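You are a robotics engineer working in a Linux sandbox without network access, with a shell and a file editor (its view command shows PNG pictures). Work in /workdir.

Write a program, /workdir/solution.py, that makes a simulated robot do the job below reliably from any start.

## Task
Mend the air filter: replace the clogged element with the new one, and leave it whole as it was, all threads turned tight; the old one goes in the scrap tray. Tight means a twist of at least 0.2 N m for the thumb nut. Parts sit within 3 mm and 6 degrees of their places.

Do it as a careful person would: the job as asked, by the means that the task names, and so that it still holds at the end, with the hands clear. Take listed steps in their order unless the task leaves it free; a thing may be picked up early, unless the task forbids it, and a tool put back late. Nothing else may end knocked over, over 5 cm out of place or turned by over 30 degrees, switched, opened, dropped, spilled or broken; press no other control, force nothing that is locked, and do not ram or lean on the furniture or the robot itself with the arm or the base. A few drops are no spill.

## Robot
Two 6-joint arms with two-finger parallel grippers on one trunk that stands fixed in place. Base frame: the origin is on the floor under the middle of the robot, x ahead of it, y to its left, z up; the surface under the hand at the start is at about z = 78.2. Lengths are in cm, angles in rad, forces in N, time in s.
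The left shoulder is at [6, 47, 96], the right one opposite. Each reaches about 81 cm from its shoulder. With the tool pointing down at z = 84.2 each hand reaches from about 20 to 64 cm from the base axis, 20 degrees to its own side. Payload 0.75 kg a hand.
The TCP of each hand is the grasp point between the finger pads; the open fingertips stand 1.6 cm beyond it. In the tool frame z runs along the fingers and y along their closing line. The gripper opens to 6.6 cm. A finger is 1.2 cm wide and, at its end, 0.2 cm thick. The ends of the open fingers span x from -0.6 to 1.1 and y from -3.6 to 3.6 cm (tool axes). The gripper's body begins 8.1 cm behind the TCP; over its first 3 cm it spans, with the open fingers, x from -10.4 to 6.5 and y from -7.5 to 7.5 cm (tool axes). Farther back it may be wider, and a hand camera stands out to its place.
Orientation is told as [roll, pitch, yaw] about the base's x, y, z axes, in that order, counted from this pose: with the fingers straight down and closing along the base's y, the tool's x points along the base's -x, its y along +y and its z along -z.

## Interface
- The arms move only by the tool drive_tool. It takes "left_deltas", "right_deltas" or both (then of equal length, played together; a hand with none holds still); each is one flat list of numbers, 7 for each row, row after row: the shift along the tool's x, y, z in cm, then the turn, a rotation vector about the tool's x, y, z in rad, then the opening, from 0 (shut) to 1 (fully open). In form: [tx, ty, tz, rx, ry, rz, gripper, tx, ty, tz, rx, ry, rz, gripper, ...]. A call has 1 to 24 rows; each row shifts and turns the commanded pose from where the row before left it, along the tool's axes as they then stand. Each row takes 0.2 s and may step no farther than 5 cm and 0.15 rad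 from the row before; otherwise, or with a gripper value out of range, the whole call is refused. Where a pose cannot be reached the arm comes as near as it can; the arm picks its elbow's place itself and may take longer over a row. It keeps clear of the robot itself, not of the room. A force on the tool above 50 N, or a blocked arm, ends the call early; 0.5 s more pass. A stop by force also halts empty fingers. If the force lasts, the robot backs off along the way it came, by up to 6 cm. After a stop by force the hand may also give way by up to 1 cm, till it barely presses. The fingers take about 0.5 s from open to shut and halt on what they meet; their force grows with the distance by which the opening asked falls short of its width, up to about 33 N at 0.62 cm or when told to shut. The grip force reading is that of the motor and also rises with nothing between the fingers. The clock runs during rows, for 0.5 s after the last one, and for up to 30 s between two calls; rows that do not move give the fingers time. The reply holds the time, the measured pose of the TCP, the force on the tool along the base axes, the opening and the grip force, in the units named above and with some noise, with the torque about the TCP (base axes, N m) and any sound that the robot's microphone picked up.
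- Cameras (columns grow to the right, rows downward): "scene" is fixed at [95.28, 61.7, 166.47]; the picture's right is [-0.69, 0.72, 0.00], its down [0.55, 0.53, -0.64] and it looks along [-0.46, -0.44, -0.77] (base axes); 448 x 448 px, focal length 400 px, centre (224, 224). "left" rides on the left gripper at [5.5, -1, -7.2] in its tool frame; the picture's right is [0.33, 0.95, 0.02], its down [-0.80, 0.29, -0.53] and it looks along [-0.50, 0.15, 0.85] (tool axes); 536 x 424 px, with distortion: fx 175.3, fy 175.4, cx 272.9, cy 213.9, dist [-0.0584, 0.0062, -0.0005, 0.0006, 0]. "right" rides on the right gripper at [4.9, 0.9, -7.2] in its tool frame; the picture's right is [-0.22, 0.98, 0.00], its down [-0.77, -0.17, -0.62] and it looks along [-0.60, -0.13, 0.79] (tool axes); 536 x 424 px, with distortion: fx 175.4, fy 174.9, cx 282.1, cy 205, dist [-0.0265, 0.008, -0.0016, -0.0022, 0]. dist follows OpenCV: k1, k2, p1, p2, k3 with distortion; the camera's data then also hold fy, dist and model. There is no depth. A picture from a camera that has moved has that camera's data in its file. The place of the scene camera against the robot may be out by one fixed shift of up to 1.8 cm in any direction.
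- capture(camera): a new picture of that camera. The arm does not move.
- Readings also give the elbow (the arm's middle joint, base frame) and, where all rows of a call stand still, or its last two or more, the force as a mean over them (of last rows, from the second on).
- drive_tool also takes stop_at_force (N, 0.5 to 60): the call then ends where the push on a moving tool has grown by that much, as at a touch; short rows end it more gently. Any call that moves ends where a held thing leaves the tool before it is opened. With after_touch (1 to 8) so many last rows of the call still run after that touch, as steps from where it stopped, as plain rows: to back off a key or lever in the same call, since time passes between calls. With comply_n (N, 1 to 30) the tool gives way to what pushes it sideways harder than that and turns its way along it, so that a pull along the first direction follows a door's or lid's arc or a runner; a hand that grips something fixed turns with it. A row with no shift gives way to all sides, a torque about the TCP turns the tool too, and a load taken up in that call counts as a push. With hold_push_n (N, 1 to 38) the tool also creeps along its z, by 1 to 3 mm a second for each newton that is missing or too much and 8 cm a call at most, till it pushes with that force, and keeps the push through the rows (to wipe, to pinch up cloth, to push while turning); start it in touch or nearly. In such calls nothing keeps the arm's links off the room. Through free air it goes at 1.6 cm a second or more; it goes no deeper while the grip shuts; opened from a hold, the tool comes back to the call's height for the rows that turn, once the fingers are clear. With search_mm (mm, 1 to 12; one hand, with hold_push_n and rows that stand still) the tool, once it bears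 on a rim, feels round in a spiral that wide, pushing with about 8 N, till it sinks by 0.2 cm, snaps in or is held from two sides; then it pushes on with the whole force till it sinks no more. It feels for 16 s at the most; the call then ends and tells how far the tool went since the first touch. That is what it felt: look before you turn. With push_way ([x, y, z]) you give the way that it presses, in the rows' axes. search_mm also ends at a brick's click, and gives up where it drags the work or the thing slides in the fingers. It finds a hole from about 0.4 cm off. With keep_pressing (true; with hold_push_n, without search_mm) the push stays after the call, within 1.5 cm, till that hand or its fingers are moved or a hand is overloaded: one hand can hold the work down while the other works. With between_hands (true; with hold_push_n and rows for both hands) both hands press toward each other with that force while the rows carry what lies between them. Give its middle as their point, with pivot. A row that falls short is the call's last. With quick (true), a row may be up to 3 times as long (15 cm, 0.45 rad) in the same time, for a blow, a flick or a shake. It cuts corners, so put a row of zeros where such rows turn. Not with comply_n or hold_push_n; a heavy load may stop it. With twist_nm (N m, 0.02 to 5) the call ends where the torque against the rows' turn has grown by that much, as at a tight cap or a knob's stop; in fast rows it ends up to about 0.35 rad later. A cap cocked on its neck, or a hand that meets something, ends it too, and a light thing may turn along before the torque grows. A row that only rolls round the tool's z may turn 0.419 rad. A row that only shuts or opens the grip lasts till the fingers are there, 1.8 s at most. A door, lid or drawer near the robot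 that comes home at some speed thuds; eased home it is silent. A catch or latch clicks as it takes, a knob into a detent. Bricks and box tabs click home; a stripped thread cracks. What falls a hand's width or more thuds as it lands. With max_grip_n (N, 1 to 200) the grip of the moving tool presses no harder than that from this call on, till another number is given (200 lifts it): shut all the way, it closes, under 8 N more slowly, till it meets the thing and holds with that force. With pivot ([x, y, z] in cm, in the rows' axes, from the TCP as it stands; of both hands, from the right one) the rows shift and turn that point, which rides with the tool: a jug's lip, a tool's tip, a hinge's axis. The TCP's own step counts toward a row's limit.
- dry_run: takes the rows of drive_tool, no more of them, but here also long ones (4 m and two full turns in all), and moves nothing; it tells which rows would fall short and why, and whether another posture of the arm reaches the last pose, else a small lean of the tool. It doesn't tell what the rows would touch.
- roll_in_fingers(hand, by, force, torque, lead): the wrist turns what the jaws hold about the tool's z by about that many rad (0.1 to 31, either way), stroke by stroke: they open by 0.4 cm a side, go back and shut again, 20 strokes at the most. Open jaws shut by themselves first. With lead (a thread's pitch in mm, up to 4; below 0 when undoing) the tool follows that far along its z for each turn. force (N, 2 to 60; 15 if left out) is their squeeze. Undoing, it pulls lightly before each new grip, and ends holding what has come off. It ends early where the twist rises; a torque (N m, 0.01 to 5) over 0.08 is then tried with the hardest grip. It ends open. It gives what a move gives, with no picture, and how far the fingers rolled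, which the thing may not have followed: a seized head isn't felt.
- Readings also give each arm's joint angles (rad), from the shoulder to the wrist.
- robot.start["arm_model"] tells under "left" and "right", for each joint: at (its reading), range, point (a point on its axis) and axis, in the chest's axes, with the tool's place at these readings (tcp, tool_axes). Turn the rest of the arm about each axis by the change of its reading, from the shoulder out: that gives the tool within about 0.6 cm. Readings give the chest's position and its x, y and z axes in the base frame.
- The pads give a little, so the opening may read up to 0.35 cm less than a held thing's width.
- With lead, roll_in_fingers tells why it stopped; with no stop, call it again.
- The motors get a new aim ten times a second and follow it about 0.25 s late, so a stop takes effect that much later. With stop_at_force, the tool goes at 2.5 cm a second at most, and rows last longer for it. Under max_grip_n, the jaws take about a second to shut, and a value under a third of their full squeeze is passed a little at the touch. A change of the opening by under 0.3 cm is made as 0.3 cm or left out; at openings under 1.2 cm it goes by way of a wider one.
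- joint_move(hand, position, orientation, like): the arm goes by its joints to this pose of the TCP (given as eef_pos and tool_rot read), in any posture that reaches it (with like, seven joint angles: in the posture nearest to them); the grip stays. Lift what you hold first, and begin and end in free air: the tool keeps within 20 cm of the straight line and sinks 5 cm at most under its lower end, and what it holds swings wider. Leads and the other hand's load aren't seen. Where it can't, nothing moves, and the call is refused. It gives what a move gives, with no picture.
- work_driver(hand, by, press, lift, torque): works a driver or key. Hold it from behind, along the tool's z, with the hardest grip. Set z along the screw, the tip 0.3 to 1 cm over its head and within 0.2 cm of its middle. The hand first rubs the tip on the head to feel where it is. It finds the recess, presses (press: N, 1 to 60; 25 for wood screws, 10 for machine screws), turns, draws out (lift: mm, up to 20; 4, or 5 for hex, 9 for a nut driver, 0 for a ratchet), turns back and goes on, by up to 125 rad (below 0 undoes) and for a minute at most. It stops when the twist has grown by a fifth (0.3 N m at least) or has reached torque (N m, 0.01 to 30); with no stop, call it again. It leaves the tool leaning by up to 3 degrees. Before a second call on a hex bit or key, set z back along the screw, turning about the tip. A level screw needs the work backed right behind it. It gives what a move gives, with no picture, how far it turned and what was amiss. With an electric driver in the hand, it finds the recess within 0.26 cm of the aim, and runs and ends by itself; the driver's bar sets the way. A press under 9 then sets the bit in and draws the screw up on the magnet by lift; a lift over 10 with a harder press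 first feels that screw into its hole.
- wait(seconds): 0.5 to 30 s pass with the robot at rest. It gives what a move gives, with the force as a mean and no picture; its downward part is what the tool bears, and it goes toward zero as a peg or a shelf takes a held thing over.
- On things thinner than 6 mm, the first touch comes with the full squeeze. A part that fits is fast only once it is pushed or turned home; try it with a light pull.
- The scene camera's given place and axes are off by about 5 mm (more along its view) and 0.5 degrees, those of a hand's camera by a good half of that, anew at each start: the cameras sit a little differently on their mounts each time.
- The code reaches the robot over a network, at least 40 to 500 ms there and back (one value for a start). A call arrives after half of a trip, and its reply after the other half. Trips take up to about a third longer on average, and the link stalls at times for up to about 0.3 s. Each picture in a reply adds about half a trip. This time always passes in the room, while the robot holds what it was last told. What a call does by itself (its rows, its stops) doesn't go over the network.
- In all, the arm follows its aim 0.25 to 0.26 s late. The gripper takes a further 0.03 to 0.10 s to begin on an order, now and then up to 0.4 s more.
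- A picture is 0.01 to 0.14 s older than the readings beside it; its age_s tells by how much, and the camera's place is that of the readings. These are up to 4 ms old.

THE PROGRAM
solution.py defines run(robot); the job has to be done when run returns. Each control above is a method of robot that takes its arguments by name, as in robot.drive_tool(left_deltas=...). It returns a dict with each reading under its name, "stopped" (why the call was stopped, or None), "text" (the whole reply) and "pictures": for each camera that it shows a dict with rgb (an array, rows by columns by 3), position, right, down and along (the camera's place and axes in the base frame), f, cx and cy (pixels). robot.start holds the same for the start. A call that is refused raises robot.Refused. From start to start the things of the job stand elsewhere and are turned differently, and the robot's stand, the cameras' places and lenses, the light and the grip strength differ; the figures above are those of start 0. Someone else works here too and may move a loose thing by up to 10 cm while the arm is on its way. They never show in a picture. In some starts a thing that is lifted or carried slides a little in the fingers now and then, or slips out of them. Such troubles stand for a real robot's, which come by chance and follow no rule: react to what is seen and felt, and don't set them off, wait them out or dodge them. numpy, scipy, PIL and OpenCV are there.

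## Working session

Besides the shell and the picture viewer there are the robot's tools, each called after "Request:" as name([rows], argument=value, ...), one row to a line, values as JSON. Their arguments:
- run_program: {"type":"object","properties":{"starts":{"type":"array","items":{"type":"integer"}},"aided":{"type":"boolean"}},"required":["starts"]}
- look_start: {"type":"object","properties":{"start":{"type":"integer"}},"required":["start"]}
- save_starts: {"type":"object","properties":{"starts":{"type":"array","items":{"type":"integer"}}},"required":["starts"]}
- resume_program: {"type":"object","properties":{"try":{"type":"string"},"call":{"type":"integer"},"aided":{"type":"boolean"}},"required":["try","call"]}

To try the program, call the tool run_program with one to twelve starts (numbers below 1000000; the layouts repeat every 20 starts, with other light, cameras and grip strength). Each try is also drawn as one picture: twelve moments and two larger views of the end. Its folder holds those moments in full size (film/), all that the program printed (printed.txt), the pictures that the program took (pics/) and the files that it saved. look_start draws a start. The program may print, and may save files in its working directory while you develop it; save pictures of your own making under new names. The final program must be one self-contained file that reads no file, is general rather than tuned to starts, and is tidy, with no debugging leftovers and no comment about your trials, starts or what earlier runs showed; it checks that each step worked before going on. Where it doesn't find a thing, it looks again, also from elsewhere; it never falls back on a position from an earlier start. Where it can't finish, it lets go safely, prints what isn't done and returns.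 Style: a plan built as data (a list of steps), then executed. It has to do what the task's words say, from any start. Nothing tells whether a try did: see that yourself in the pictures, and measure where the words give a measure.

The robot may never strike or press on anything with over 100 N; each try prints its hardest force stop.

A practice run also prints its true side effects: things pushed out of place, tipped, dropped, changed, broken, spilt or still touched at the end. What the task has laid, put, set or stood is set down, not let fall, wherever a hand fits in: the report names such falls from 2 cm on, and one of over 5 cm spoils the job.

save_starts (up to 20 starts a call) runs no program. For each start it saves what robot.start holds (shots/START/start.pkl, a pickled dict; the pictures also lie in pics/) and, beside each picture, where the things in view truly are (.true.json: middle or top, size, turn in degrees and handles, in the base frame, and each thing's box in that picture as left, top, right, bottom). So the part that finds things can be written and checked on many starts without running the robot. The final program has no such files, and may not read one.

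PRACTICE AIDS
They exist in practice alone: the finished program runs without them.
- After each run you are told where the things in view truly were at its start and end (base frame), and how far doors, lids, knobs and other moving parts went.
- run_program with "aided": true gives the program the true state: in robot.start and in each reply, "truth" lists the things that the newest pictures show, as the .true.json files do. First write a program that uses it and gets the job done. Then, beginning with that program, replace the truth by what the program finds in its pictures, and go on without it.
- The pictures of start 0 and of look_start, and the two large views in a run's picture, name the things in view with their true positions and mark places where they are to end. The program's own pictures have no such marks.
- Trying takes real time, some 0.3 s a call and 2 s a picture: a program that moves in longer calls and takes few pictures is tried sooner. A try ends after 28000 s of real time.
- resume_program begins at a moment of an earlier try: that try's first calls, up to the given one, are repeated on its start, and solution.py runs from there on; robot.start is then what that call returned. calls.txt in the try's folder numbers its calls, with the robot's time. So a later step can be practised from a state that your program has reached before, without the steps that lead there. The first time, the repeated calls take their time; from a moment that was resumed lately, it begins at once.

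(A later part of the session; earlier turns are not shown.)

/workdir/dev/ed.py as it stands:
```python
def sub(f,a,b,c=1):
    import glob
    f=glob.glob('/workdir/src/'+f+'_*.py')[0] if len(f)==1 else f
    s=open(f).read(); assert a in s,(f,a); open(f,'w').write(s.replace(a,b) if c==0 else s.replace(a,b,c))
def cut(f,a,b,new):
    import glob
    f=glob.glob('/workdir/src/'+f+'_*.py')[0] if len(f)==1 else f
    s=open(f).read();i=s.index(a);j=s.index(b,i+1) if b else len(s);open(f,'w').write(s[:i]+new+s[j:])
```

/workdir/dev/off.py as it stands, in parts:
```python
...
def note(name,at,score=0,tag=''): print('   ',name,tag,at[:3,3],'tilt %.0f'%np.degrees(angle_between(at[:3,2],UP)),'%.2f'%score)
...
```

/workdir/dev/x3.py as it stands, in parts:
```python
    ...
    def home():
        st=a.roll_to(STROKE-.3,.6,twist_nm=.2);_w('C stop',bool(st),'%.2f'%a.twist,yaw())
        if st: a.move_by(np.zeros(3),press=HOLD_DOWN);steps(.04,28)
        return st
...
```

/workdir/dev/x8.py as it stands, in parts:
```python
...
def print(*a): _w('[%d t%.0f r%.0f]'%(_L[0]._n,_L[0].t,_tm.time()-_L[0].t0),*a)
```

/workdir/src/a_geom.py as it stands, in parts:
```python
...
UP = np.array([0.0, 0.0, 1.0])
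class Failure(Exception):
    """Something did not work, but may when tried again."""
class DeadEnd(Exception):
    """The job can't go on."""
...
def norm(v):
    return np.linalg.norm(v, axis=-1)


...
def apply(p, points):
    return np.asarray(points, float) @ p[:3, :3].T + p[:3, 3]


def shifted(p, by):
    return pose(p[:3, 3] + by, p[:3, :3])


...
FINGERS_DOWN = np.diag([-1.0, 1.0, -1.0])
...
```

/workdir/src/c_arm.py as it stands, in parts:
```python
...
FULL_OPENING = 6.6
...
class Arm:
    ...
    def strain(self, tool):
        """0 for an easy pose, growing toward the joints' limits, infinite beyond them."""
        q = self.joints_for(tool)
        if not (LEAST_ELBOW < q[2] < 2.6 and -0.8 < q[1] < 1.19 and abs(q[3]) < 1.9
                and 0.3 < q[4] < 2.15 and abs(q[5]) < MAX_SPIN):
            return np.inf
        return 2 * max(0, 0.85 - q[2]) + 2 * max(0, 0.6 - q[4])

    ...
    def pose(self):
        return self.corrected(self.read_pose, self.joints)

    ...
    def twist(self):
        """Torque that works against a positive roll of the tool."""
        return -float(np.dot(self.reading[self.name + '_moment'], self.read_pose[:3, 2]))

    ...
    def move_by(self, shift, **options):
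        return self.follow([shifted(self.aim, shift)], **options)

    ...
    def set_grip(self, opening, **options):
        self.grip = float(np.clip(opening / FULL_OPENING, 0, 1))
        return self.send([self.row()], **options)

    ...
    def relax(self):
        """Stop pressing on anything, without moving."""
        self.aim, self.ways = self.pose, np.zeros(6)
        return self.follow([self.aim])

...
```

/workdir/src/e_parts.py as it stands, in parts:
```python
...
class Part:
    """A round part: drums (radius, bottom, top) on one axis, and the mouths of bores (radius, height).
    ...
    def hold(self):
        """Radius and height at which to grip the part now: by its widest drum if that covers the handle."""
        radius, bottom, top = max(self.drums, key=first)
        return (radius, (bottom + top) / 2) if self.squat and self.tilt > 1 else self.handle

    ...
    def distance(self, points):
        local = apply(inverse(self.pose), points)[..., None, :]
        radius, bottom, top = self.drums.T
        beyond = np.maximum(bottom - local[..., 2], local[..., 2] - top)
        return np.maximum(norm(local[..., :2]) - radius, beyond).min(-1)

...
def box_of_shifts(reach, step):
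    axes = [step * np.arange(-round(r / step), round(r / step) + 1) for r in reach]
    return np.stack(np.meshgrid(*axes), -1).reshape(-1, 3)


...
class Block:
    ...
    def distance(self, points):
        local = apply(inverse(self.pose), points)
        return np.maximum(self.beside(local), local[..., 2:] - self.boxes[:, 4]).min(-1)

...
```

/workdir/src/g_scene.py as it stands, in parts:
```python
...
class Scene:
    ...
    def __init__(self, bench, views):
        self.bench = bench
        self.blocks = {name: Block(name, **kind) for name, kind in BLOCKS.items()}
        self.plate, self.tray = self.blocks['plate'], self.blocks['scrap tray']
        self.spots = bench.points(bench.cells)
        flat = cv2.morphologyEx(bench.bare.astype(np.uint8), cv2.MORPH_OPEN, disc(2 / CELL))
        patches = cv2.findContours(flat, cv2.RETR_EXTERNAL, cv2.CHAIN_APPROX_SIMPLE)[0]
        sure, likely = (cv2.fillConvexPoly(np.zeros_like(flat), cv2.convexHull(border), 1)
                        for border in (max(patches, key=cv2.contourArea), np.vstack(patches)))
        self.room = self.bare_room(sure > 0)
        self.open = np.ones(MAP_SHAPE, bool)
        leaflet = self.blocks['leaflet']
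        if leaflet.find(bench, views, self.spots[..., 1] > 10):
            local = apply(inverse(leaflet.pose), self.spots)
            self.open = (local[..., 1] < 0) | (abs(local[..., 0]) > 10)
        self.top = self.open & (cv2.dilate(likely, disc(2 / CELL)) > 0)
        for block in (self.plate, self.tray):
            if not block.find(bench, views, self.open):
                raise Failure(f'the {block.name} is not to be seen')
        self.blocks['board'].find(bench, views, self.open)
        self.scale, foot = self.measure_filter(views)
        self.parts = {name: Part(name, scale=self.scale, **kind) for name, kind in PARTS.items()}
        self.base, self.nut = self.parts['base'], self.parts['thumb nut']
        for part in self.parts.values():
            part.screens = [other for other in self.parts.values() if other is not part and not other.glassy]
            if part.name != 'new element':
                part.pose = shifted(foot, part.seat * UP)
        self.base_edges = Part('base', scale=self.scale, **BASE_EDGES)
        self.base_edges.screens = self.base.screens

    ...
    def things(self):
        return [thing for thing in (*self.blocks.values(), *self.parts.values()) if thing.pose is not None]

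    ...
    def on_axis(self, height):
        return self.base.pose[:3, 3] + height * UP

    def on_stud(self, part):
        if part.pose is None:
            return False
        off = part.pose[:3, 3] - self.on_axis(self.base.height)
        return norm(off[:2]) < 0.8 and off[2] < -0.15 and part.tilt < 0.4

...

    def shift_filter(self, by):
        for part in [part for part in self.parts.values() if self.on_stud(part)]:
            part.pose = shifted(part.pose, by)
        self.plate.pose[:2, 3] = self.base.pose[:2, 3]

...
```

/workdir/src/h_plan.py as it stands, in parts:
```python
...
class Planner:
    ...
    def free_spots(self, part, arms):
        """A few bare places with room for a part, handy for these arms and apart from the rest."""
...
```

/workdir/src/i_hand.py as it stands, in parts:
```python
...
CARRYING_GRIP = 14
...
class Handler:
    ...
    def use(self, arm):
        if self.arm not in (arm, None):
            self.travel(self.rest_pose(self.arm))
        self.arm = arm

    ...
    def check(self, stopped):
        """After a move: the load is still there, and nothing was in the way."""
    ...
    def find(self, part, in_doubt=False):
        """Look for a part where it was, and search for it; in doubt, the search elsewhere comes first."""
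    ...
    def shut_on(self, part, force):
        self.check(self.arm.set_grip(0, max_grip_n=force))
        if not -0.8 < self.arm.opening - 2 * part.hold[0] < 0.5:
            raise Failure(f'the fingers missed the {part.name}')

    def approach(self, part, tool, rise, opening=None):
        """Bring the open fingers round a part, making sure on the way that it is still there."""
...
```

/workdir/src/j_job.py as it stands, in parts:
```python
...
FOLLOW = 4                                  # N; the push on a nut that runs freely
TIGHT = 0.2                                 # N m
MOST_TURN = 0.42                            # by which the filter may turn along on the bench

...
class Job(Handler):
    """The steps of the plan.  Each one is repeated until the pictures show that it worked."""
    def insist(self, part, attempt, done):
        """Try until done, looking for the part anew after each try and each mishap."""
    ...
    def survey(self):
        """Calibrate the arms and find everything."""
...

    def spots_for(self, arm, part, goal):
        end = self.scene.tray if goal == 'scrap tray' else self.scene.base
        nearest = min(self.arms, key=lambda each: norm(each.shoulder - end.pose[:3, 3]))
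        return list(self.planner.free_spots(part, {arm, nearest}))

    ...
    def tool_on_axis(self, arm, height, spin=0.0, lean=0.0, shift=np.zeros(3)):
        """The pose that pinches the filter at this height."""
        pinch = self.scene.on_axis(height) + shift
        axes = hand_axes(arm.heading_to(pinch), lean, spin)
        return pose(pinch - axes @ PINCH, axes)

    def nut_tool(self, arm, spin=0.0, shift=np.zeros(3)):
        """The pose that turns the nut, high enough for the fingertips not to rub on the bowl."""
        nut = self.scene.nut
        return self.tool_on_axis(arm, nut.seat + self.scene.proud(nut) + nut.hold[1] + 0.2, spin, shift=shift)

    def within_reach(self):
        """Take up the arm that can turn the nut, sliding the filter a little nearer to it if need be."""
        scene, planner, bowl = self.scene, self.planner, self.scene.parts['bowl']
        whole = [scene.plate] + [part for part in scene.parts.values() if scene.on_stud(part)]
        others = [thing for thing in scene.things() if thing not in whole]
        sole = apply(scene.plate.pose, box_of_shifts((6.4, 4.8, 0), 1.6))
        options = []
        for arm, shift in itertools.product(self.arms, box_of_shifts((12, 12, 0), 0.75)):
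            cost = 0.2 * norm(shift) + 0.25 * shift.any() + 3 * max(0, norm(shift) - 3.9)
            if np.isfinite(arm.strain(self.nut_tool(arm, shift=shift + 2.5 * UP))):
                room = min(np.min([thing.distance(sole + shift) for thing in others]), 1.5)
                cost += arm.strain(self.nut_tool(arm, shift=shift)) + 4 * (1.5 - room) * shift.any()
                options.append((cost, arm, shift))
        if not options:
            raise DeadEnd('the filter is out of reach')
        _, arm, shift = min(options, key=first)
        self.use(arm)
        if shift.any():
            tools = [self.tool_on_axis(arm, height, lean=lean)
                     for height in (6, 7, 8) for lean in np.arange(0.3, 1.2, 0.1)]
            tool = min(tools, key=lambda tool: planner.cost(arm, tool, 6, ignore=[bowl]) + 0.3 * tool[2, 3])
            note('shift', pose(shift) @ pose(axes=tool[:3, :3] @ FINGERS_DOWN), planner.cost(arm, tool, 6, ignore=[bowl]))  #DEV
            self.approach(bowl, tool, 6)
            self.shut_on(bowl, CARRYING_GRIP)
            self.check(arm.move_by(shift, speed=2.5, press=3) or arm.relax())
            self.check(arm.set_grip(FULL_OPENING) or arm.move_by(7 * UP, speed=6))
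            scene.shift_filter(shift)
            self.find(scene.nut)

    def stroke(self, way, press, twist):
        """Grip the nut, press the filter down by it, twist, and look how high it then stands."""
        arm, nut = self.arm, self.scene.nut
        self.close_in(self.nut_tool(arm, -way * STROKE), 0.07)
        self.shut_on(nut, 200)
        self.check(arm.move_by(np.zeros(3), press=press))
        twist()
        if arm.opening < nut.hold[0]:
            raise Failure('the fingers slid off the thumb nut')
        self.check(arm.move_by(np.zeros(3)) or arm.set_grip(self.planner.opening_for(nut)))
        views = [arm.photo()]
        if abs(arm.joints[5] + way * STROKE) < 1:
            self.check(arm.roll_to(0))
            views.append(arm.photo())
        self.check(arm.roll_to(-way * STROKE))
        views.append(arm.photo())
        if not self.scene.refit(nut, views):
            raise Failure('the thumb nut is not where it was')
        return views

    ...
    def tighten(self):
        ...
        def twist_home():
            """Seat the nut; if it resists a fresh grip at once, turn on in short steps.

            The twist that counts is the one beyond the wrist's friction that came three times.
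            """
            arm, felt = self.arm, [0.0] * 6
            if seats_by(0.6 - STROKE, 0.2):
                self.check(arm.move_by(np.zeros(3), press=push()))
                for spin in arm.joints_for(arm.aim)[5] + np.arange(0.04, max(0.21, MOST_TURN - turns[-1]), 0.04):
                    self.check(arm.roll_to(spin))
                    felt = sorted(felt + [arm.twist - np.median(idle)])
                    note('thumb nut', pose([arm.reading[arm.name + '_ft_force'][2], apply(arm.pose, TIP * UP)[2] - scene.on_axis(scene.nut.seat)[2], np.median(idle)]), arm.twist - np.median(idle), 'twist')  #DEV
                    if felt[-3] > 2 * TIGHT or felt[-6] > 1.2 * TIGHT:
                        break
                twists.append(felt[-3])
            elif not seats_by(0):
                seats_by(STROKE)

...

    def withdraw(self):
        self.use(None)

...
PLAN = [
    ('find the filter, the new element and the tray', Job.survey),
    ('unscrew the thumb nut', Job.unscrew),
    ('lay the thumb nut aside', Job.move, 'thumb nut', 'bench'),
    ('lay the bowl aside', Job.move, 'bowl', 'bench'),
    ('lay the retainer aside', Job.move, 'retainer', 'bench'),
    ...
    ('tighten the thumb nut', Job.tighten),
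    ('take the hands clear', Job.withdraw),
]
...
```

View /workdir/runs/038_start124/film.png

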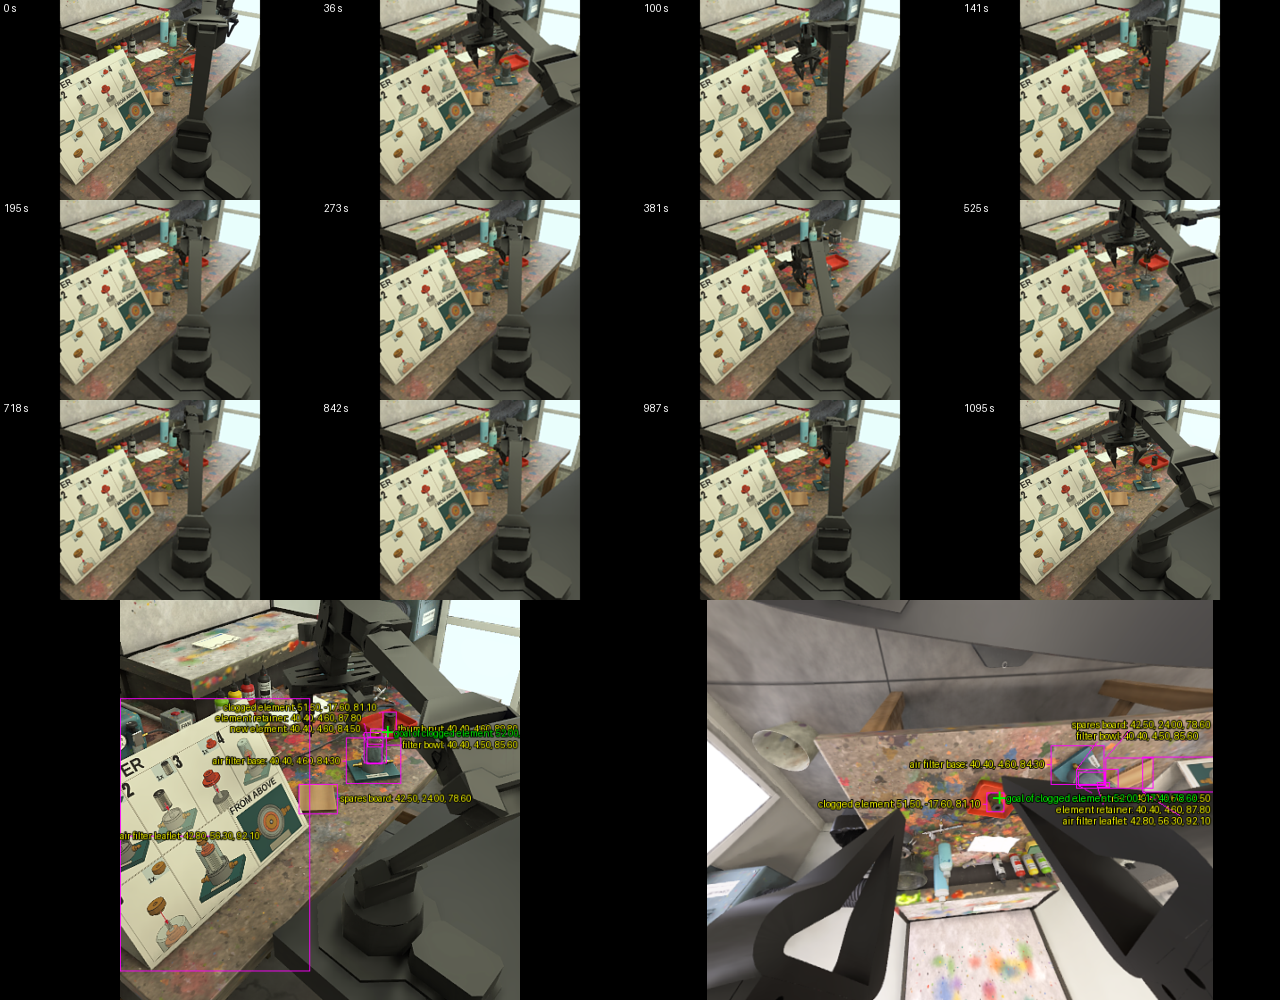

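```bash
cd /workdir && cat dev/mk.sh dev/ed.py && cat dev/x5.py | head -50 && grep -n "DEV" src/j_job.py | cut -c1-170 && grep -n "def within_reach" -A32 src/j_job.py | tail -16
```

```text
#!/bin/sh
cd /workdir; cat src/*.py dev/tail.py "$@" > solution.py; python -m py_compile solution.py && wc -l solution.py
def sub(f,a,b,c=1):
    import glob
    f=glob.glob('/workdir/src/'+f+'_*.py')[0] if len(f)==1 else f
    s=open(f).read(); assert a in s,(f,a); open(f,'w').write(s.replace(a,b) if c==0 else s.replace(a,b,c))
def cut(f,a,b,new):
    import glob
    f=glob.glob('/workdir/src/'+f+'_*.py')[0] if len(f)==1 else f
    s=open(f).read();i=s.index(a);j=s.index(b,i+1) if b else len(s);open(f,'w').write(s[:i]+new+s[j:])
def _run(robot):
    j=Job(robot);j.survey();sc=j.scene;j.find(sc.nut);T=robot.truth
    rel=lambda:(T['thumb nut']['yaw']-T['air filter base']['yaw']+180)%360-180
    def st(k): _w('C',k,'%d'%rel(),T['air filter base']['yaw'],T['air filter base']['centre'],'bowl',T['filter bowl']['yaw'])
    st('start');j.within_reach();a=j.arm;st('shift')
    j.approach(sc.nut,j.nut_tool(a,STROKE),2.5)
    def slow():
        tip=lambda:'%.2f F%.0f'%(apply(a.pose, TIP * UP)[2] - sc.on_axis(sc.nut.seat)[2],a.reading[a.name+'_ft_force'][2])
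        t=tip();a.roll_to(STROKE-.8);_w('C break',t,tip());a.move_by(np.zeros(3), press=FOLLOW);a.roll_to(0.3)
    j.stroke(-1,hold_down(1),slow);a.move_by(2*UP);st('loose')
    j.tighten();st('tight');j.withdraw()
134:            note('pick ' + arm.name, tool @ pose(axes=FINGERS_DOWN), best[0], 'slope %.2f' % tool[2, 1])  #DEV
144:        note('fetch ' + arm.name, tool @ pose(axes=FINGERS_DOWN), cost)  #DEV
153:            note('tray', tray.pose, tray.score)  #DEV
160:        note('put', tool @ pose(axes=FINGERS_DOWN), cost)  #DEV
168:        note('tray', self.scene.tray.pose, self.scene.tray.score)  #DEV
203:            note('shift', pose(shift) @ pose(axes=tool[:3, :3] @ FINGERS_DOWN), planner.cost(arm, tool, 6, ignore=[bowl]))  #DEV
253:                note('proud', scene.nut.pose, heights[-1])  #DEV
289:                    note('thumb nut', pose([arm.reading[arm.name + '_ft_force'][2], apply(arm.pose, TIP * UP)[2] - scene.on_axis(scene.nut.seat)[2], np.median(idle)])
307:                    note('filter', scene.base.pose, np.degrees(turns[-1]), 'turned')  #DEV
308:                note('proud', scene.nut.pose, scene.proud(scene.nut))  #DEV
199-        if shift.any():
200-            tools = [self.tool_on_axis(arm, height, lean=lean)
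201-                     for height in (6, 7, 8) for lean in np.arange(0.3, 1.2, 0.1)]
202-            tool = min(tools, key=lambda tool: planner.cost(arm, tool, 6, ignore=[bowl]) + 0.3 * tool[2, 3])
203-            note('shift', pose(shift) @ pose(axes=tool[:3, :3] @ FINGERS_DOWN), planner.cost(arm, tool, 6, ignore=[bowl]))  #DEV
204-            self.approach(bowl, tool, 6)
205-            self.shut_on(bowl, CARRYING_GRIP)
206-            self.check(arm.move_by(shift, speed=2.5, press=3) or arm.relax())
207-            self.check(arm.set_grip(FULL_OPENING) or arm.move_by(7 * UP, speed=6))
208-            scene.shift_filter(shift)
209-            self.find(scene.nut)
210-
211-    def stroke(self, way, press, twist):
212-        """Grip the nut, press the filter down by it, twist, and look how high it then stands."""
213-        arm, nut = self.arm, self.scene.nut
214-        self.close_in(self.nut_tool(arm, -way * STROKE), 0.07)
```

```bash
cd /workdir && grep -h " shift " runs/0[23]*/notes.txt | grep -v "^C" | cut -c1-150 | tail -14; cat dev/tail.py | head -70
```

```text
    98 shift  [-2.25  2.25  0.  ] tilt 23 0.04 
    73 shift  [-1.5   2.25  0.  ] tilt 23 0.00 
    73 shift  [-1.5  -2.25  0.  ] tilt 23 0.04 
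    74 shift  [-2.25  2.25  0.  ] tilt 23 0.04 
    74 shift  [-2.25  2.25  0.  ] tilt 29 0.02 
    75 shift  [-1.5  -2.25  0.  ] tilt 23 0.04 
    74 shift  [-2.25  2.25  0.  ] tilt 23 0.00 
    73 shift  [-1.5  -2.25  0.  ] tilt 23 0.04 
    73 shift  [-1.5  1.5  0. ] tilt 23 0.00 
    73 shift  [-1.5   2.25  0.  ] tilt 23 0.00 
    74 shift  [-2.25  2.25  0.  ] tilt 23 0.00 
    73 shift  [-1.5   2.25  0.  ] tilt 23 0.00 
    74 shift  [-2.25  2.25  0.  ] tilt 23 0.00 
    74 shift  [-2.25  2.25  0.  ] tilt 23 0.04 

# ---- development only ----
import pickle as _pk, time as _tm, traceback as _tb, builtins as _bi
np.set_printoptions(precision=2,suppress=True,linewidth=200)
_L=[None];_out=open('notes.txt','w')
def _w(*a): _bi.print(*a,file=_out,flush=True)
def print(*a):
    _w('[%d t%.0f r%.0f]'%(_L[0]._n,_L[0].t,_tm.time()-_L[0].t0),*a)
    if str(a[0]).startswith((' ','Stop','The')): _bi.print(_L[0]._n,str(a[0])[:110])
_TN={'thumb nut':'thumb nut','bowl':'filter bowl','retainer':'element retainer','clogged element':'clogged element','new element':'new element','filter':'air filter base','tray':'scrap tray'}
def note(name,at,score=0,tag=''):
    t=_L[0].truth.get(_TN.get(name));x=''
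    if t: x='| true %s z0 %.1f tilt %s yaw %s'%(t['centre'][:2],t['foot_top_z'][0],t['tilt'],t['yaw'])
    _w('    %d'%_L[0]._n,name,tag,at[:3,3],'tilt %.0f'%np.degrees(angle_between(at[:3,2],UP)),'%.2f'%score,x)
class _Log:
    def __init__(s, robot):
        s._r = robot; s.start = robot.start; s.Refused = robot.Refused;s.t=0;s.t0=_tm.time()
        s._f = open('log.pkl', 'wb'); s._n = 0; s.truth = {}
        s._put('start', {}, robot.start)
    def _put(s, name, kw, r):
        for t in r.get('truth', []) or []: s.truth[t['name']] = t
        s.t=r.get('time_s',s.t)
        if name=='capture' and not _KEEP: r=dict(r,pictures={k:dict(v,rgb=cv2.imencode('.jpg',v['rgb'],[1,96])[1]) for k,v in r['pictures'].items()})
        _pk.dump((s._n, name, kw, r), s._f); s._f.flush()
    def __getattr__(s, name):
        fn = getattr(s._r, name)
        def call(**kw):
            s._n += 1
            try: r = fn(**kw)
            except s.Refused as e:
                s._put(name, kw, {'refused': str(e)}); _w('  REFUSED', s._n, name, e); raise
            s._put(name, kw, r)
            extra = [l for l in r.get('text', '').split('\n') if not l.startswith(('time_s', 'left_', 'right_', 'chest', 'taken', 'stops so far', 'left joints allow', 'right joints allow'))]
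            if extra: _w('  [%d %s]' % (s._n, name), ' | '.join(extra))
            return r
        return call
_KEEP=False;_run=run;_J=[None];_init=Job.__init__
def _i(s,r): _init(s,r);_J[0]=s
Job.__init__=_i
def run(robot):
    _L[0]=_Log(robot)
    try: _run(_L[0])
    except Exception: _w(_tb.format_exc());_bi.print(_tb.format_exc()[-600:])
    j=_J[0]
    if j and j.scene:
        b=j.scene.bench
        _pk.dump(dict(arms=[{k:getattr(a,k) for k in('offsets','shift','flex','mount','told_mount')} for a in j.arms],height=b.height,tones=b.tones.astype(np.float16),bare=b.bare,scale=j.scene.scale,poses={t.name:t.pose for t in j.scene.things()}),open('state.pkl','wb'))
```

```bash
cd /workdir/dev && cp -r ../src ../dev/src_v2 && python - <<'EOF'
from ed import *
cut('j','    def within_reach(self):','    def stroke(self','''    def within_reach(self):
        """Take up the arm that can turn the nut, sliding the filter a little nearer to it if need be."""
        scene = self.scene
        others = [thing for thing in scene.things() if thing not in scene.whole_filter()]
        sole = apply(scene.plate.pose, box_of_shifts((6.4, 4.8, 0), 1.6))
        options = []
        for arm, shift in itertools.product(self.arms, box_of_shifts((12, 12, 0), 0.75)):
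            cost = 0.2 * norm(shift) + 0.25 * shift.any() + 3 * max(0, norm(shift) - MOST_SHIFT)
            if np.isfinite(arm.strain(self.nut_tool(arm, shift=shift + 2.5 * UP))):
                room = min(np.min([thing.distance(sole + shift) for thing in others]), 1.5)
                cost += arm.strain(self.nut_tool(arm, shift=shift)) + 4 * (1.5 - room) * shift.any()
                options.append((cost, arm, shift))
        if not options:
            raise DeadEnd('the filter is out of reach')
        _, arm, shift = min(options, key=first)
        if shift.any():
            self.slide_filter(arm, shift)
            self.find(scene.nut)
        self.use(arm)

    def slide_filter(self, arm, shift):
        """Push the filter over the bench, holding it by the bowl."""
        scene, planner, bowl = self.scene, self.planner, self.scene.parts['bowl']

        def cost(tool):
            return 0.3 * tool[2, 3] + max(planner.cost(arm, tool, 6, ignore=[bowl]),
                                          planner.cost(arm, shifted(tool, shift), 7, ignore=scene.whole_filter()))

        tool = min((self.tool_on_axis(arm, height, lean=lean)
                    for height in (6, 7, 8) for lean in np.arange(0.3, 1.2, 0.1)), key=cost)
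        if not np.isfinite(cost(tool)):
            raise Failure('no hand gets at the filter')
        note('shift', pose(shift) @ pose(axes=tool[:3, :3] @ FINGERS_DOWN), cost(tool) - 0.3 * tool[2, 3])  #DEV
        self.use(arm)
        self.approach(bowl, tool, 6)
        self.shut_on(bowl, CARRYING_GRIP)
        self.check(arm.move_by(shift, speed=2.5, press=3) or arm.relax())
        self.check(arm.set_grip(FULL_OPENING) or arm.move_by(7 * UP, speed=6))
        scene.shift_filter(shift)

''')
sub('j','''    def withdraw(self):''','''    def put_back(self):
        """Return the filter to its place if it has been drawn far from there."""
        scene = self.scene

        def in_place():
            return norm(scene.home - scene.on_axis(0)) < MOST_SHIFT

        def attempt():
            self.slide_filter(self.nearest_arm(scene.base), scene.home - scene.on_axis(0))

        if not in_place():
            self.insist(scene.nut, attempt, in_place)

    def withdraw(self):''')
sub('j','''    def spots_for(self, arm, part, goal):
        end = self.scene.tray if goal == 'scrap tray' else self.scene.base
        nearest = min(self.arms, key=lambda each: norm(each.shoulder - end.pose[:3, 3]))
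        return list(self.planner.free_spots(part, {arm, nearest}))''','''    def nearest_arm(self, thing):
        return min(self.arms, key=lambda arm: norm(arm.shoulder - thing.pose[:3, 3]))

    def spots_for(self, arm, part, goal):
        end = self.scene.tray if goal == 'scrap tray' else self.scene.base
        return list(self.planner.free_spots(part, {arm, self.nearest_arm(end)}))''')
sub('j','''MOST_TURN = 0.42 ''','''MOST_SHIFT = 3.9                            # by which the filter may be left out of its place
MOST_TURN = 0.42 ''')
sub('j','''    ('take the hands clear', Job.withdraw),''','''    ('leave the filter in its place', Job.put_back),
    ('take the hands clear', Job.withdraw),''')
sub('j','''        twist()
        if arm.opening < nut.hold[0]:
            raise Failure('the fingers slid off the thumb nut')
''','''        twist()
        self.check_nut_grip()
''')
sub('j','''    def stroke(self, way''','''    def check_nut_grip(self):
        if self.arm.opening < self.scene.nut.hold[0]:
            raise Failure('the fingers slid off the thumb nut')

    def stroke(self, way''')
sub('j','''                twists.append(felt[-3])''','''                self.check_nut_grip()
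                twists.append(felt[-3])''')
sub('g','''    def shift_filter(self, by):
        for part in [part for part in self.parts.values() if self.on_stud(part)]:
            part.pose = shifted(part.pose, by)
''','''    def whole_filter(self):
        return [self.plate] + [part for part in self.parts.values() if self.on_stud(part)]

    def shift_filter(self, by):
        for thing in self.whole_filter():
            thing.pose = shifted(thing.pose, by)
''')
sub('g','''        self.base_edges = Part(''','''        self.home = self.on_axis(0)
        self.base_edges = Part(''')
EOF
cat > x9.py <<'EOF'
def _run(robot):
    j=Job(robot);j.survey();sc=j.scene;j.find(sc.nut);T=robot.truth
    def st(k):
        rel=(T['thumb nut']['yaw']-T['air filter base']['yaw']+180)%360-180
        _bi.print('C',k,T['air filter base']['centre'][:2],T['air filter base']['yaw'],'nut',rel)
    far=np.r_[49,np.sign(sc.home[1])*0.5,sc.home[2]]
    j.slide_filter(j.nearest_arm(sc.base),far-sc.on_axis(0));j.find(sc.nut);st('far')
    j.withdraw();j.survey();sc=j.scene
    for what,step,*d in PLAN[1:]:
        print(what);step(j,*d)
        if 'screw' in what or 'tighten' in what or 'leave' in what: st(what[:7])
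EOF
cd .. && sh dev/mk.sh dev/x9.py
```

```text
2091 solution.py
```

Request:
run_program(starts=[124,112,117,127], aided=true)

```text
start 124: the program ran to its end; ended at 1237 s after 836 calls; force stops 0; side effects: none; picture: runs/039_start124/film.png
truly, at the start (base frame, cm): air filter base middle [43.6, 1.6, 84.3], turned -127.0 degrees; new element middle [37.8, 23.5, 81.5], turned -38.0 degrees; element retainer middle [43.6, 1.6, 87.8], turned -127.0 degrees; filter bowl middle [43.6, 1.6, 85.6], turned -127.0 degrees; thumb nut middle [43.6, 1.6, 89.8], turned -127.0 degrees; clogged element middle [43.6, 1.6, 84.5], turned -127.0 degrees; scrap top [52.0, -17.4, 78.6], turned -101.0 degrees; scrap tray middle [52.0, -17.4, 79.7], turned -101.0 degrees; spares board middle [42.5, 24.0, 78.6], turned -43.0 degrees; airbrush needle stop middle [66.7, -27.9, 78.8], turned to 0.0 degrees (shut 0.0, open 360.0)
truly, at the end (base frame, cm): air filter base middle [46.9, -0.3, 84.3], turned -127.0 degrees; new element middle [46.9, -0.3, 84.5], turned -68.0 degrees; element retainer middle [46.9, -0.3, 87.8], turned 150.0 degrees; filter bowl middle [46.8, -0.2, 85.6], turned 30.0 degrees; thumb nut middle [46.9, -0.3, 89.8], turned 155.0 degrees; clogged element middle [51.4, -17.6, 81.1], turned -111.0 degrees; scrap top [52.0, -17.4, 78.6], turned -101.0 degrees; air filter leaflet middle [42.8, 56.3, 92.1], turned -81.0 degrees; spares board middle [42.5, 24.0, 78.6], turned -43.0 degrees
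truly, parts that move: airbrush needle stop turns from 0 (shut) to 360 (open) degrees: 0 at the start, 0 to 0 on the way, 0 at the end; airbrush air button slides from 0 (shut) to 2 (open) mm: -0 at the start, -0 to -0 on the way, -0 at the end; paint mixer shaft turns from 0 (shut) to 360 (open) degrees: -0 at the start, -0 to -0 on the way, -0 at the end
C far [47.3, -0.2] -129.0 nut 0.0
C unscrew [43.8, 3.5] -128.0 nut -158.0
819   twisted with 0.42 N m
C tighten [42.4, 4.8] -126.0 nut -78.0
C leave t [46.9, -0.3] -127.0 nut -78.0

start 112: the program ran to its end; ended at 1470 s after 845 calls; force stops 0; side effects: none; picture: runs/039_start112/film.png
truly, at the start (base frame, cm): air filter base middle [42.5, 1.5, 83.8], turned -117.0 degrees; new element middle [45.4, 30.2, 81.0], turned 35.0 degrees; element retainer middle [42.5, 1.5, 87.5], turned -117.0 degrees; filter bowl middle [42.5, 1.5, 85.2], turned -117.0 degrees; thumb nut middle [42.5, 1.5, 89.6], turned -117.0 degrees; clogged element middle [42.5, 1.5, 84.1], turned -117.0 degrees; scrap top [50.8, -15.1, 77.9], turned -80.0 degrees; spares board middle [43.3, 28.7, 78.0], turned -101.0 degrees; scrap tray middle [50.8, -15.1, 79.1], turned -80.0 degrees; used cotton swab middle [66.0, 27.5, 77.7], turned -82.0 degrees
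truly, at the end (base frame, cm): air filter base middle [47.4, -0.3, 83.8], turned -119.0 degrees; new element middle [47.4, -0.3, 84.1], turned -12.0 degrees; element retainer middle [47.4, -0.3, 87.5], turned 32.0 degrees; filter bowl middle [47.4, -0.4, 85.2], turned 75.0 degrees; thumb nut middle [47.4, -0.3, 89.6], turned 84.0 degrees; clogged element middle [51.4, -15.6, 80.5], turned -144.0 degrees; scrap top [51.0, -15.5, 77.9], turned -80.0 degrees; spares board middle [43.3, 28.7, 78.0], turned -101.0 degrees; air filter leaflet middle [47.8, 63.7, 91.4], turned -87.0 degrees
truly, parts that move: airbrush needle stop turns from 0 (shut) to 360 (open) degrees: 0 at the start, 0 to 0 on the way, 0 at the end; airbrush air button slides from 0 (shut) to 2 (open) mm: -0 at the start, -0 to -0 on the way, -0 at the end
C far [47.5, -0.7] -119.0 nut 0.0
C unscrew [43.6, 4.0] -120.0 nut -92.0
626   the thumb nut is not where it was
828   twisted with 0.41 N m
C tighten [43.6, 4.0] -119.0 nut -157.0
C leave t [47.4, -0.3] -119.0 nut -157.0

start 117: the program ran to its end; ended at 111 s after 82 calls; force stops 0; side effects: af bowl is still touched; picture: runs/039_start117/film.png
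truly, at the start (base frame, cm): air filter base middle [44.6, -3.4, 84.8], turned -48.0 degrees; new element middle [42.2, 20.3, 81.5], turned -14.0 degrees; element retainer middle [44.6, -3.4, 88.5], turned -48.0 degrees; filter bowl middle [44.6, -3.4, 86.2], turned -48.0 degrees; thumb nut middle [44.6, -3.4, 90.7], turned -68.0 degrees; clogged element middle [44.6, -3.4, 85.1], turned -48.0 degrees; scrap top [35.5, -28.3, 78.9], turned -93.0 degrees; scrap tray middle [35.5, -28.3, 80.0], turned -93.0 degrees; spares board middle [47.7, 13.4, 79.0], turned -101.0 degrees; airbrush needle stop middle [60.7, -38.5, 79.1], turned to 0.0 degrees (shut 0.0, open 360.0); airbrush middle [59.9, -45.0, 79.4], turned -86.0 degrees
truly, at the end (base frame, cm): air filter base middle [44.6, -3.4, 84.8], turned -48.0 degrees; new element middle [42.2, 20.3, 81.5], turned -14.0 degrees; element retainer middle [44.6, -3.4, 88.5], turned -48.0 degrees; filter bowl middle [44.7, -3.4, 86.2], turned -90.0 degrees; thumb nut middle [44.6, -3.4, 90.7], turned -68.0 degrees; clogged element middle [44.6, -3.4, 85.1], turned -48.0 degrees; scrap top [35.5, -28.3, 78.9], turned -93.0 degrees; spares board middle [47.7, 13.4, 79.0], turned -101.0 degrees; used cotton swab middle [66.0, 10.4, 78.7], turned -88.0 degrees; air hose middle [69.1, 0.9, 79.4]; scrap tray middle [35.5, -28.3, 80.0], turned -93.0 degrees; air filter leaflet middle [42.9, 46.7, 91.1], turned -91.0 degrees; sponge middle [80.5, -0.4, 80.1]; paper towel middle [77.0, -21.5, 78.7], its own corners [[73.8, -9.8, 79.0], [68.5, -29.9, 79.1], [80.1, -33.1, 79.0], [85.3, -13.1, 79.5]], 100% lying open; airbrush needle stop middle [60.7, -38.5, 79.1], turned to 0.0 degrees (shut 0.0, open 360.0); used paper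 wad middle [80.8, 22.6, 79.9]
truly, parts that move: airbrush needle stop turns from 0 (shut) to 360 (open) degrees: 0 at the start, 0 to 0 on the way, 0 at the end
, in _run
    j.slide_filter(j.nearest_arm(sc.base),far-sc.on_axis(0));j.find(sc.nut);st('far')
    ~~~~~~~~~~~~~~^^^^^^^^^^^^^^^^^^^^^^^^^^^^^^^^^^^^^^^^^^
  File "solution.py", line 1861, in slide_filter
    self.check(arm.move_by(shift, speed=2.5, press=3) or arm.relax())
    ~~~~~~~~~~^^^^^^^^^^^^^^^^^^^^^^^^^^^^^^^^^^^^^^^^^^^^^^^^^^^^^^^
  File "solution.py", line 1426, in check
    raise Failure(f'the {self.arm.name} arm stopped: {stopped}')
<run_path>.Failure: the right arm stopped: stopped in row 9 (right hand): the held thing left the tool; the commanded pose is now the measured one

start 127: the program ran to its end; ended at 1213 s after 874 calls; force stops 0; side effects: none; picture: runs/039_start127/film.png
truly, at the start (base frame, cm): air filter base middle [47.9, 5.2, 83.5], turned -78.0 degrees; new element middle [58.2, 25.4, 80.6], turned -155.0 degrees; element retainer middle [47.9, 5.2, 87.2], turned -78.0 degrees; filter bowl middle [47.9, 5.2, 84.8], turned -78.0 degrees; thumb nut middle [47.9, 5.2, 89.4], turned -35.0 degrees; clogged element middle [47.9, 5.2, 83.7], turned -78.0 degrees; scrap top [48.3, -22.5, 77.5], turned -100.0 degrees; scrap tray middle [48.3, -22.5, 78.6], turned -100.0 degrees
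truly, at the end (base frame, cm): air filter base middle [49.5, 2.1, 83.5], turned -83.0 degrees; new element middle [49.5, 2.1, 83.7], turned 96.0 degrees; element retainer middle [49.5, 2.1, 87.2], turned -96.0 degrees; filter bowl middle [49.5, 2.1, 84.8], turned -35.0 degrees; thumb nut middle [49.5, 2.1, 89.3], turned -48.0 degrees; clogged element middle [48.8, -22.7, 80.1], turned 35.0 degrees; scrap top [48.3, -22.5, 77.5], turned -100.0 degrees; scrap tray middle [48.3, -22.5, 78.6], turned -100.0 degrees
truly, parts that move: airbrush needle stop turns from 0 (shut) to 360 (open) degrees: 0 at the start, 0 to 0 on the way, 0 at the end; airbrush paint lever turns from 0 (shut) to 22 (open) degrees: -0 at the start, -0 to -0 on the way, -0 at the end; airbrush air button slides from 0 (shut) to 2 (open) mm: -0 at the start, -0 to -0 on the way, -0 at the end
C far [49.8, 1.9] -79.0 nut 43.0
C unscrew [46.4, 5.4] -81.0 nut -51.0
855   twisted with 0.31 N m
C tighten [45.1, 6.7] -83.0 nut 35.0
C leave t [49.5, 2.1] -83.0 nut 35.0
```

```bash
cd /workdir && python - <<'EOF'
import pickle,numpy as np
def load(d):
    f=open(d+'/log.pkl','rb')
    while True:
        try: yield pickle.load(f)
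        except EOFError: return
import re
for d in ['039_start117','039_start124','039_start112','039_start127']:
    ns=[int(l.split()[0]) for l in open('runs/'+d+'/notes.txt') if re.match(r' +\d+ shift ',l)]
    print(d,[l.strip()[:60] for l in open('runs/'+d+'/notes.txt') if re.match(r' +\d+ shift ',l)])
    L=[(n,name,kw,{k:v for k,v in r.items() if k!='pictures'}) for n,name,kw,r in load('runs/'+d)]
    for n0 in ns:
        for i,(n,name,kw,r) in enumerate(L):
            if n>n0 and kw.get('max_grip_n')==14:
                for n,name,kw,r in L[i-1:i+2]:
                    h='left' if 'left_deltas' in kw else 'right'
                    print('  ',n,r[h+'_eef_pos'],r[h+'_ft_force'],r[h+'_gripper_width'],r[h+'_gripper_force'])
                break
        if d!='039_start117' and n0!=ns[0]: break
EOF
grep -n "" runs/039_start117/notes.txt | sed -n 1,22p | cut -c1-170
```

```text
039_start117 ['73 shift  [4.38 2.3  0.  ] tilt 23 0.05']
   80 [43.78, -2.28, 86.45] [1.0, 1.7, 2.5] 6.61 0.2
   81 [43.75, -2.33, 86.43] [-2.6, -3.9, 2.4] 5.47 12.4
   82 [46.14, 0.21, 85.97] [2.9, 5.7, 1.9] 4.6 11.9
039_start124 ['74 shift  [ 5.23 -0.84  0.  ] tilt 23 0.00', '189 shift  [-3.75  3.75  0.  ] tilt 23 0.00', '675 shift  [-1.5  1.5  0. ] tilt 23 0.00', '819 shift  [ 4.86 -4.96  0.  ] tilt 23 0.00']
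   79 [43.04, 1.06, 86.32] [0.6, -0.4, 2.7] 6.6 0.1
   80 [42.94, 1.1, 86.1] [-3.3, 1.9, 3.1] 5.2 12.6
   81 [46.78, -0.63, 85.96] [-12.7, 9.5, 3.9] 5.2 12.2
   196 [46.61, -0.67, 86.11] [-0.3, 1.2, 1.7] 6.6 0.1
   197 [46.65, -0.63, 86.11] [-1.8, 1.6, 1.4] 5.2 12.2
   198 [43.15, 2.96, 86.13] [10.2, -9.8, -1.6] 5.2 12.4
039_start112 ['72 shift  [ 6.55 -1.08  0.  ] tilt 29 0.05', '191 shift  [-3.75  4.5   0.  ] tilt 29 0.05', '828 shift  [ 3.79 -4.68  0.  ] tilt 23 0.07']
   81 [42.32, 1.84, 85.2] [0.5, -1.4, 2.9] 6.59 0.2
   82 [42.24, 1.87, 85.14] [1.7, -2.0, 1.2] 5.51 12.5
   83 [47.3, -0.33, 85.06] [-13.3, 9.2, 4.0] 5.51 12.0
   199 [47.25, -0.28, 85.25] [-0.8, 0.8, 1.2] 6.59 0.1
   200 [47.27, -0.37, 85.3] [-3.0, 3.2, 3.7] 5.51 12.0
   201 [43.63, 3.92, 85.28] [9.1, -10.2, -2.0] 5.51 12.3
039_start127 ['74 shift  [ 1.09 -4.64  0.  ] tilt 23 0.05', '190 shift  [-3.75  3.75  0.  ] tilt 23 0.05', '662 shift  [-1.5  1.5  0. ] tilt 23 0.35', '855 shift  [ 4.68 -4.84  0.  ] tilt 23 0.05']
   80 [47.6, 5.48, 85.15] [0.6, 0.6, 2.3] 6.59 0.1
   81 [47.51, 5.49, 84.93] [0.7, -0.7, 0.8] 5.45 12.5
   82 [49.51, 2.11, 84.92] [-10.3, 14.4, 6.2] 5.46 12.5
   196 [49.45, 2.12, 85.15] [0.1, -1.0, 2.3] 6.55 0.0
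   197 [49.48, 2.32, 84.75] [-1.3, 1.8, 0.6] 5.46 12.0
   198 [45.99, 5.78, 84.84] [9.8, -10.7, -1.8] 5.46 12.7
1:    58 new element search 6 [43.05 20.92 79.11] tilt 17 0.52 | true [42.2, 20.3] z0 78.5 tilt 17 yaw -14.0
2:    65 new element 2 [42.95 20.87 79.1 ] tilt 17 0.65 | true [42.2, 20.3] z0 78.5 tilt 17 yaw -14.0
3:    73 filter 2 [44.62 -2.8  78.6 ] tilt 0 0.65 | true [44.6, -3.4] z0 78.5 tilt 0 yaw -48.0
4:    73 thumb nut 2 [44.63 -2.8  89.97] tilt 0 0.82 | true [44.6, -3.4] z0 90.0 tilt 0 yaw -68.0
5:    73 shift  [4.38 2.3  0.  ] tilt 23 0.05 
6:    76 filter 1 [44.61 -2.82 78.6 ] tilt 0 0.58 | true [44.6, -3.4] z0 78.5 tilt 0 yaw -48.0
7:  [82 drive_tool] stopped in row 9 (right hand): the held thing left the tool; the commanded pose is now the measured one
8:Traceback (most recent call last):
9:  File "solution.py", line 2075, in run
10:    try: _run(_L[0])
11:         ~~~~^^^^^^^
12:  File "solution.py", line 2087, in _run
13:    j.slide_filter(j.nearest_arm(sc.base),far-sc.on_axis(0));j.find(sc.nut);st('far')
14:    ~~~~~~~~~~~~~~^^^^^^^^^^^^^^^^^^^^^^^^^^^^^^^^^^^^^^^^^^
15:  File "solution.py", line 1861, in slide_filter
16:    self.check(arm.move_by(shift, speed=2.5, press=3) or arm.relax())
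17:    ~~~~~~~~~~^^^^^^^^^^^^^^^^^^^^^^^^^^^^^^^^^^^^^^^^^^^^^^^^^^^^^^^
18:  File "solution.py", line 1426, in check
19:    raise Failure(f'the {self.arm.name} arm stopped: {stopped}')
20:<run_path>.Failure: the right arm stopped: stopped in row 9 (right hand): the held thing left the tool; the commanded pose is now the measured one
21:
```

View /workdir/runs/039_start117/film.png

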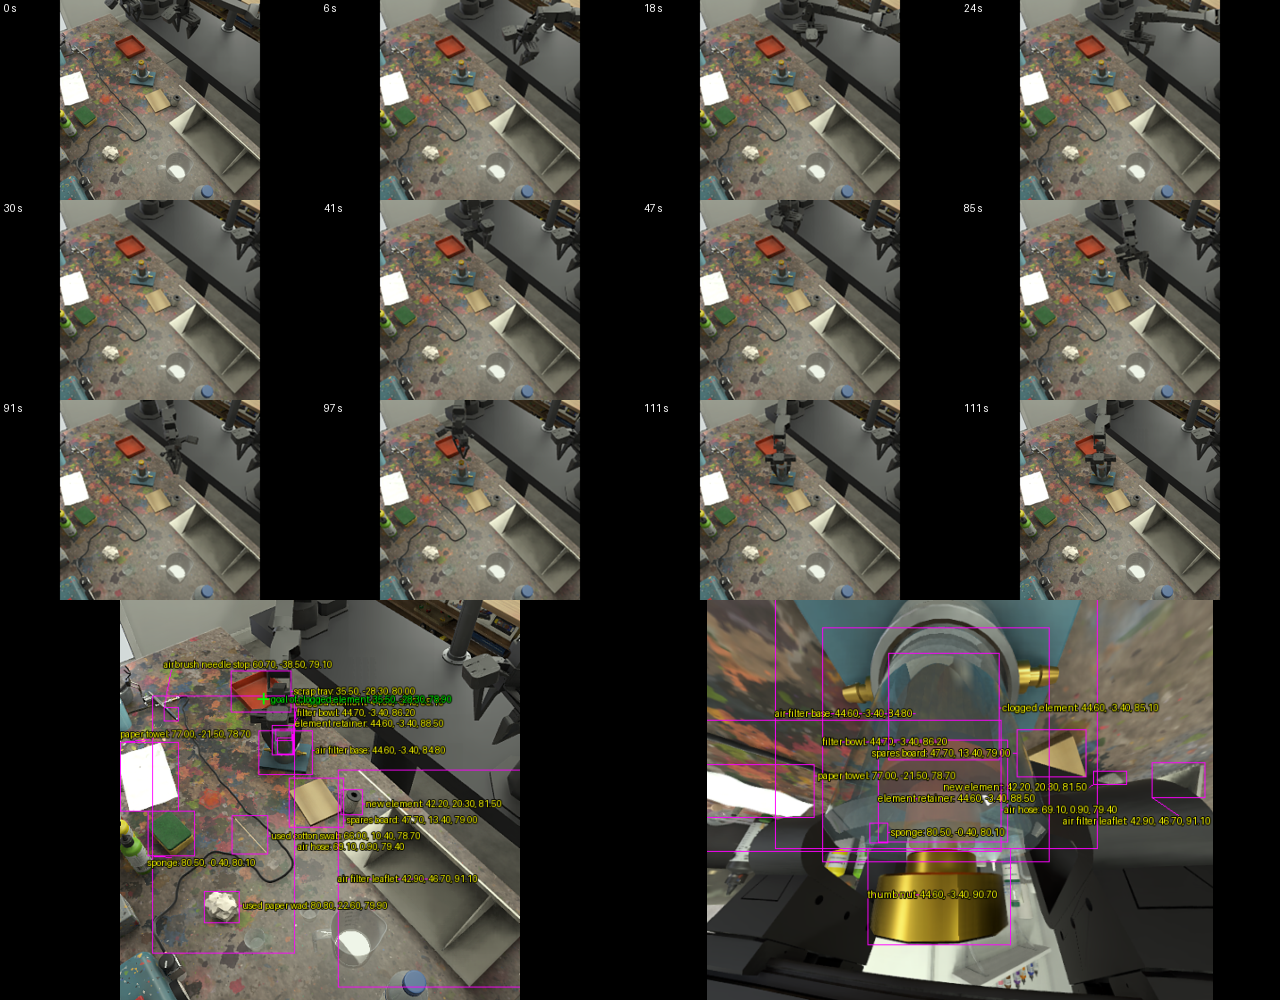

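```bash
cd /workdir/dev && python - <<'EOF'
from ed import *
sub('j','self.shut_on(bowl, CARRYING_GRIP)','self.shut_on(bowl, SLIDING_GRIP)')
sub('j','''TIGHT = 0.2 ''','''SLIDING_GRIP = 24                           # N
TIGHT = 0.2 ''')
EOF
cat > x10.py <<'EOF'
def _run(robot):
    j=Job(robot);j.survey();sc=j.scene;j.find(sc.nut);T=robot.truth
    def st(k):
        rel=(T['thumb nut']['yaw']-T['air filter base']['yaw']+180)%360-180
        _bi.print('C',k,T['air filter base']['centre'][:2],T['air filter base']['yaw'],'nut',rel)
    far=np.r_[49,np.sign(sc.home[1])*0.5,sc.home[2]]
    j.slide_filter(j.nearest_arm(sc.base),far-sc.on_axis(0));j.find(sc.nut);st('far')
    j.within_reach();st('near');sc.home=far;j.put_back();st('back');j.withdraw()
EOF
cd .. && sh dev/mk.sh dev/x10.py
```

```text
2089 solution.py
```

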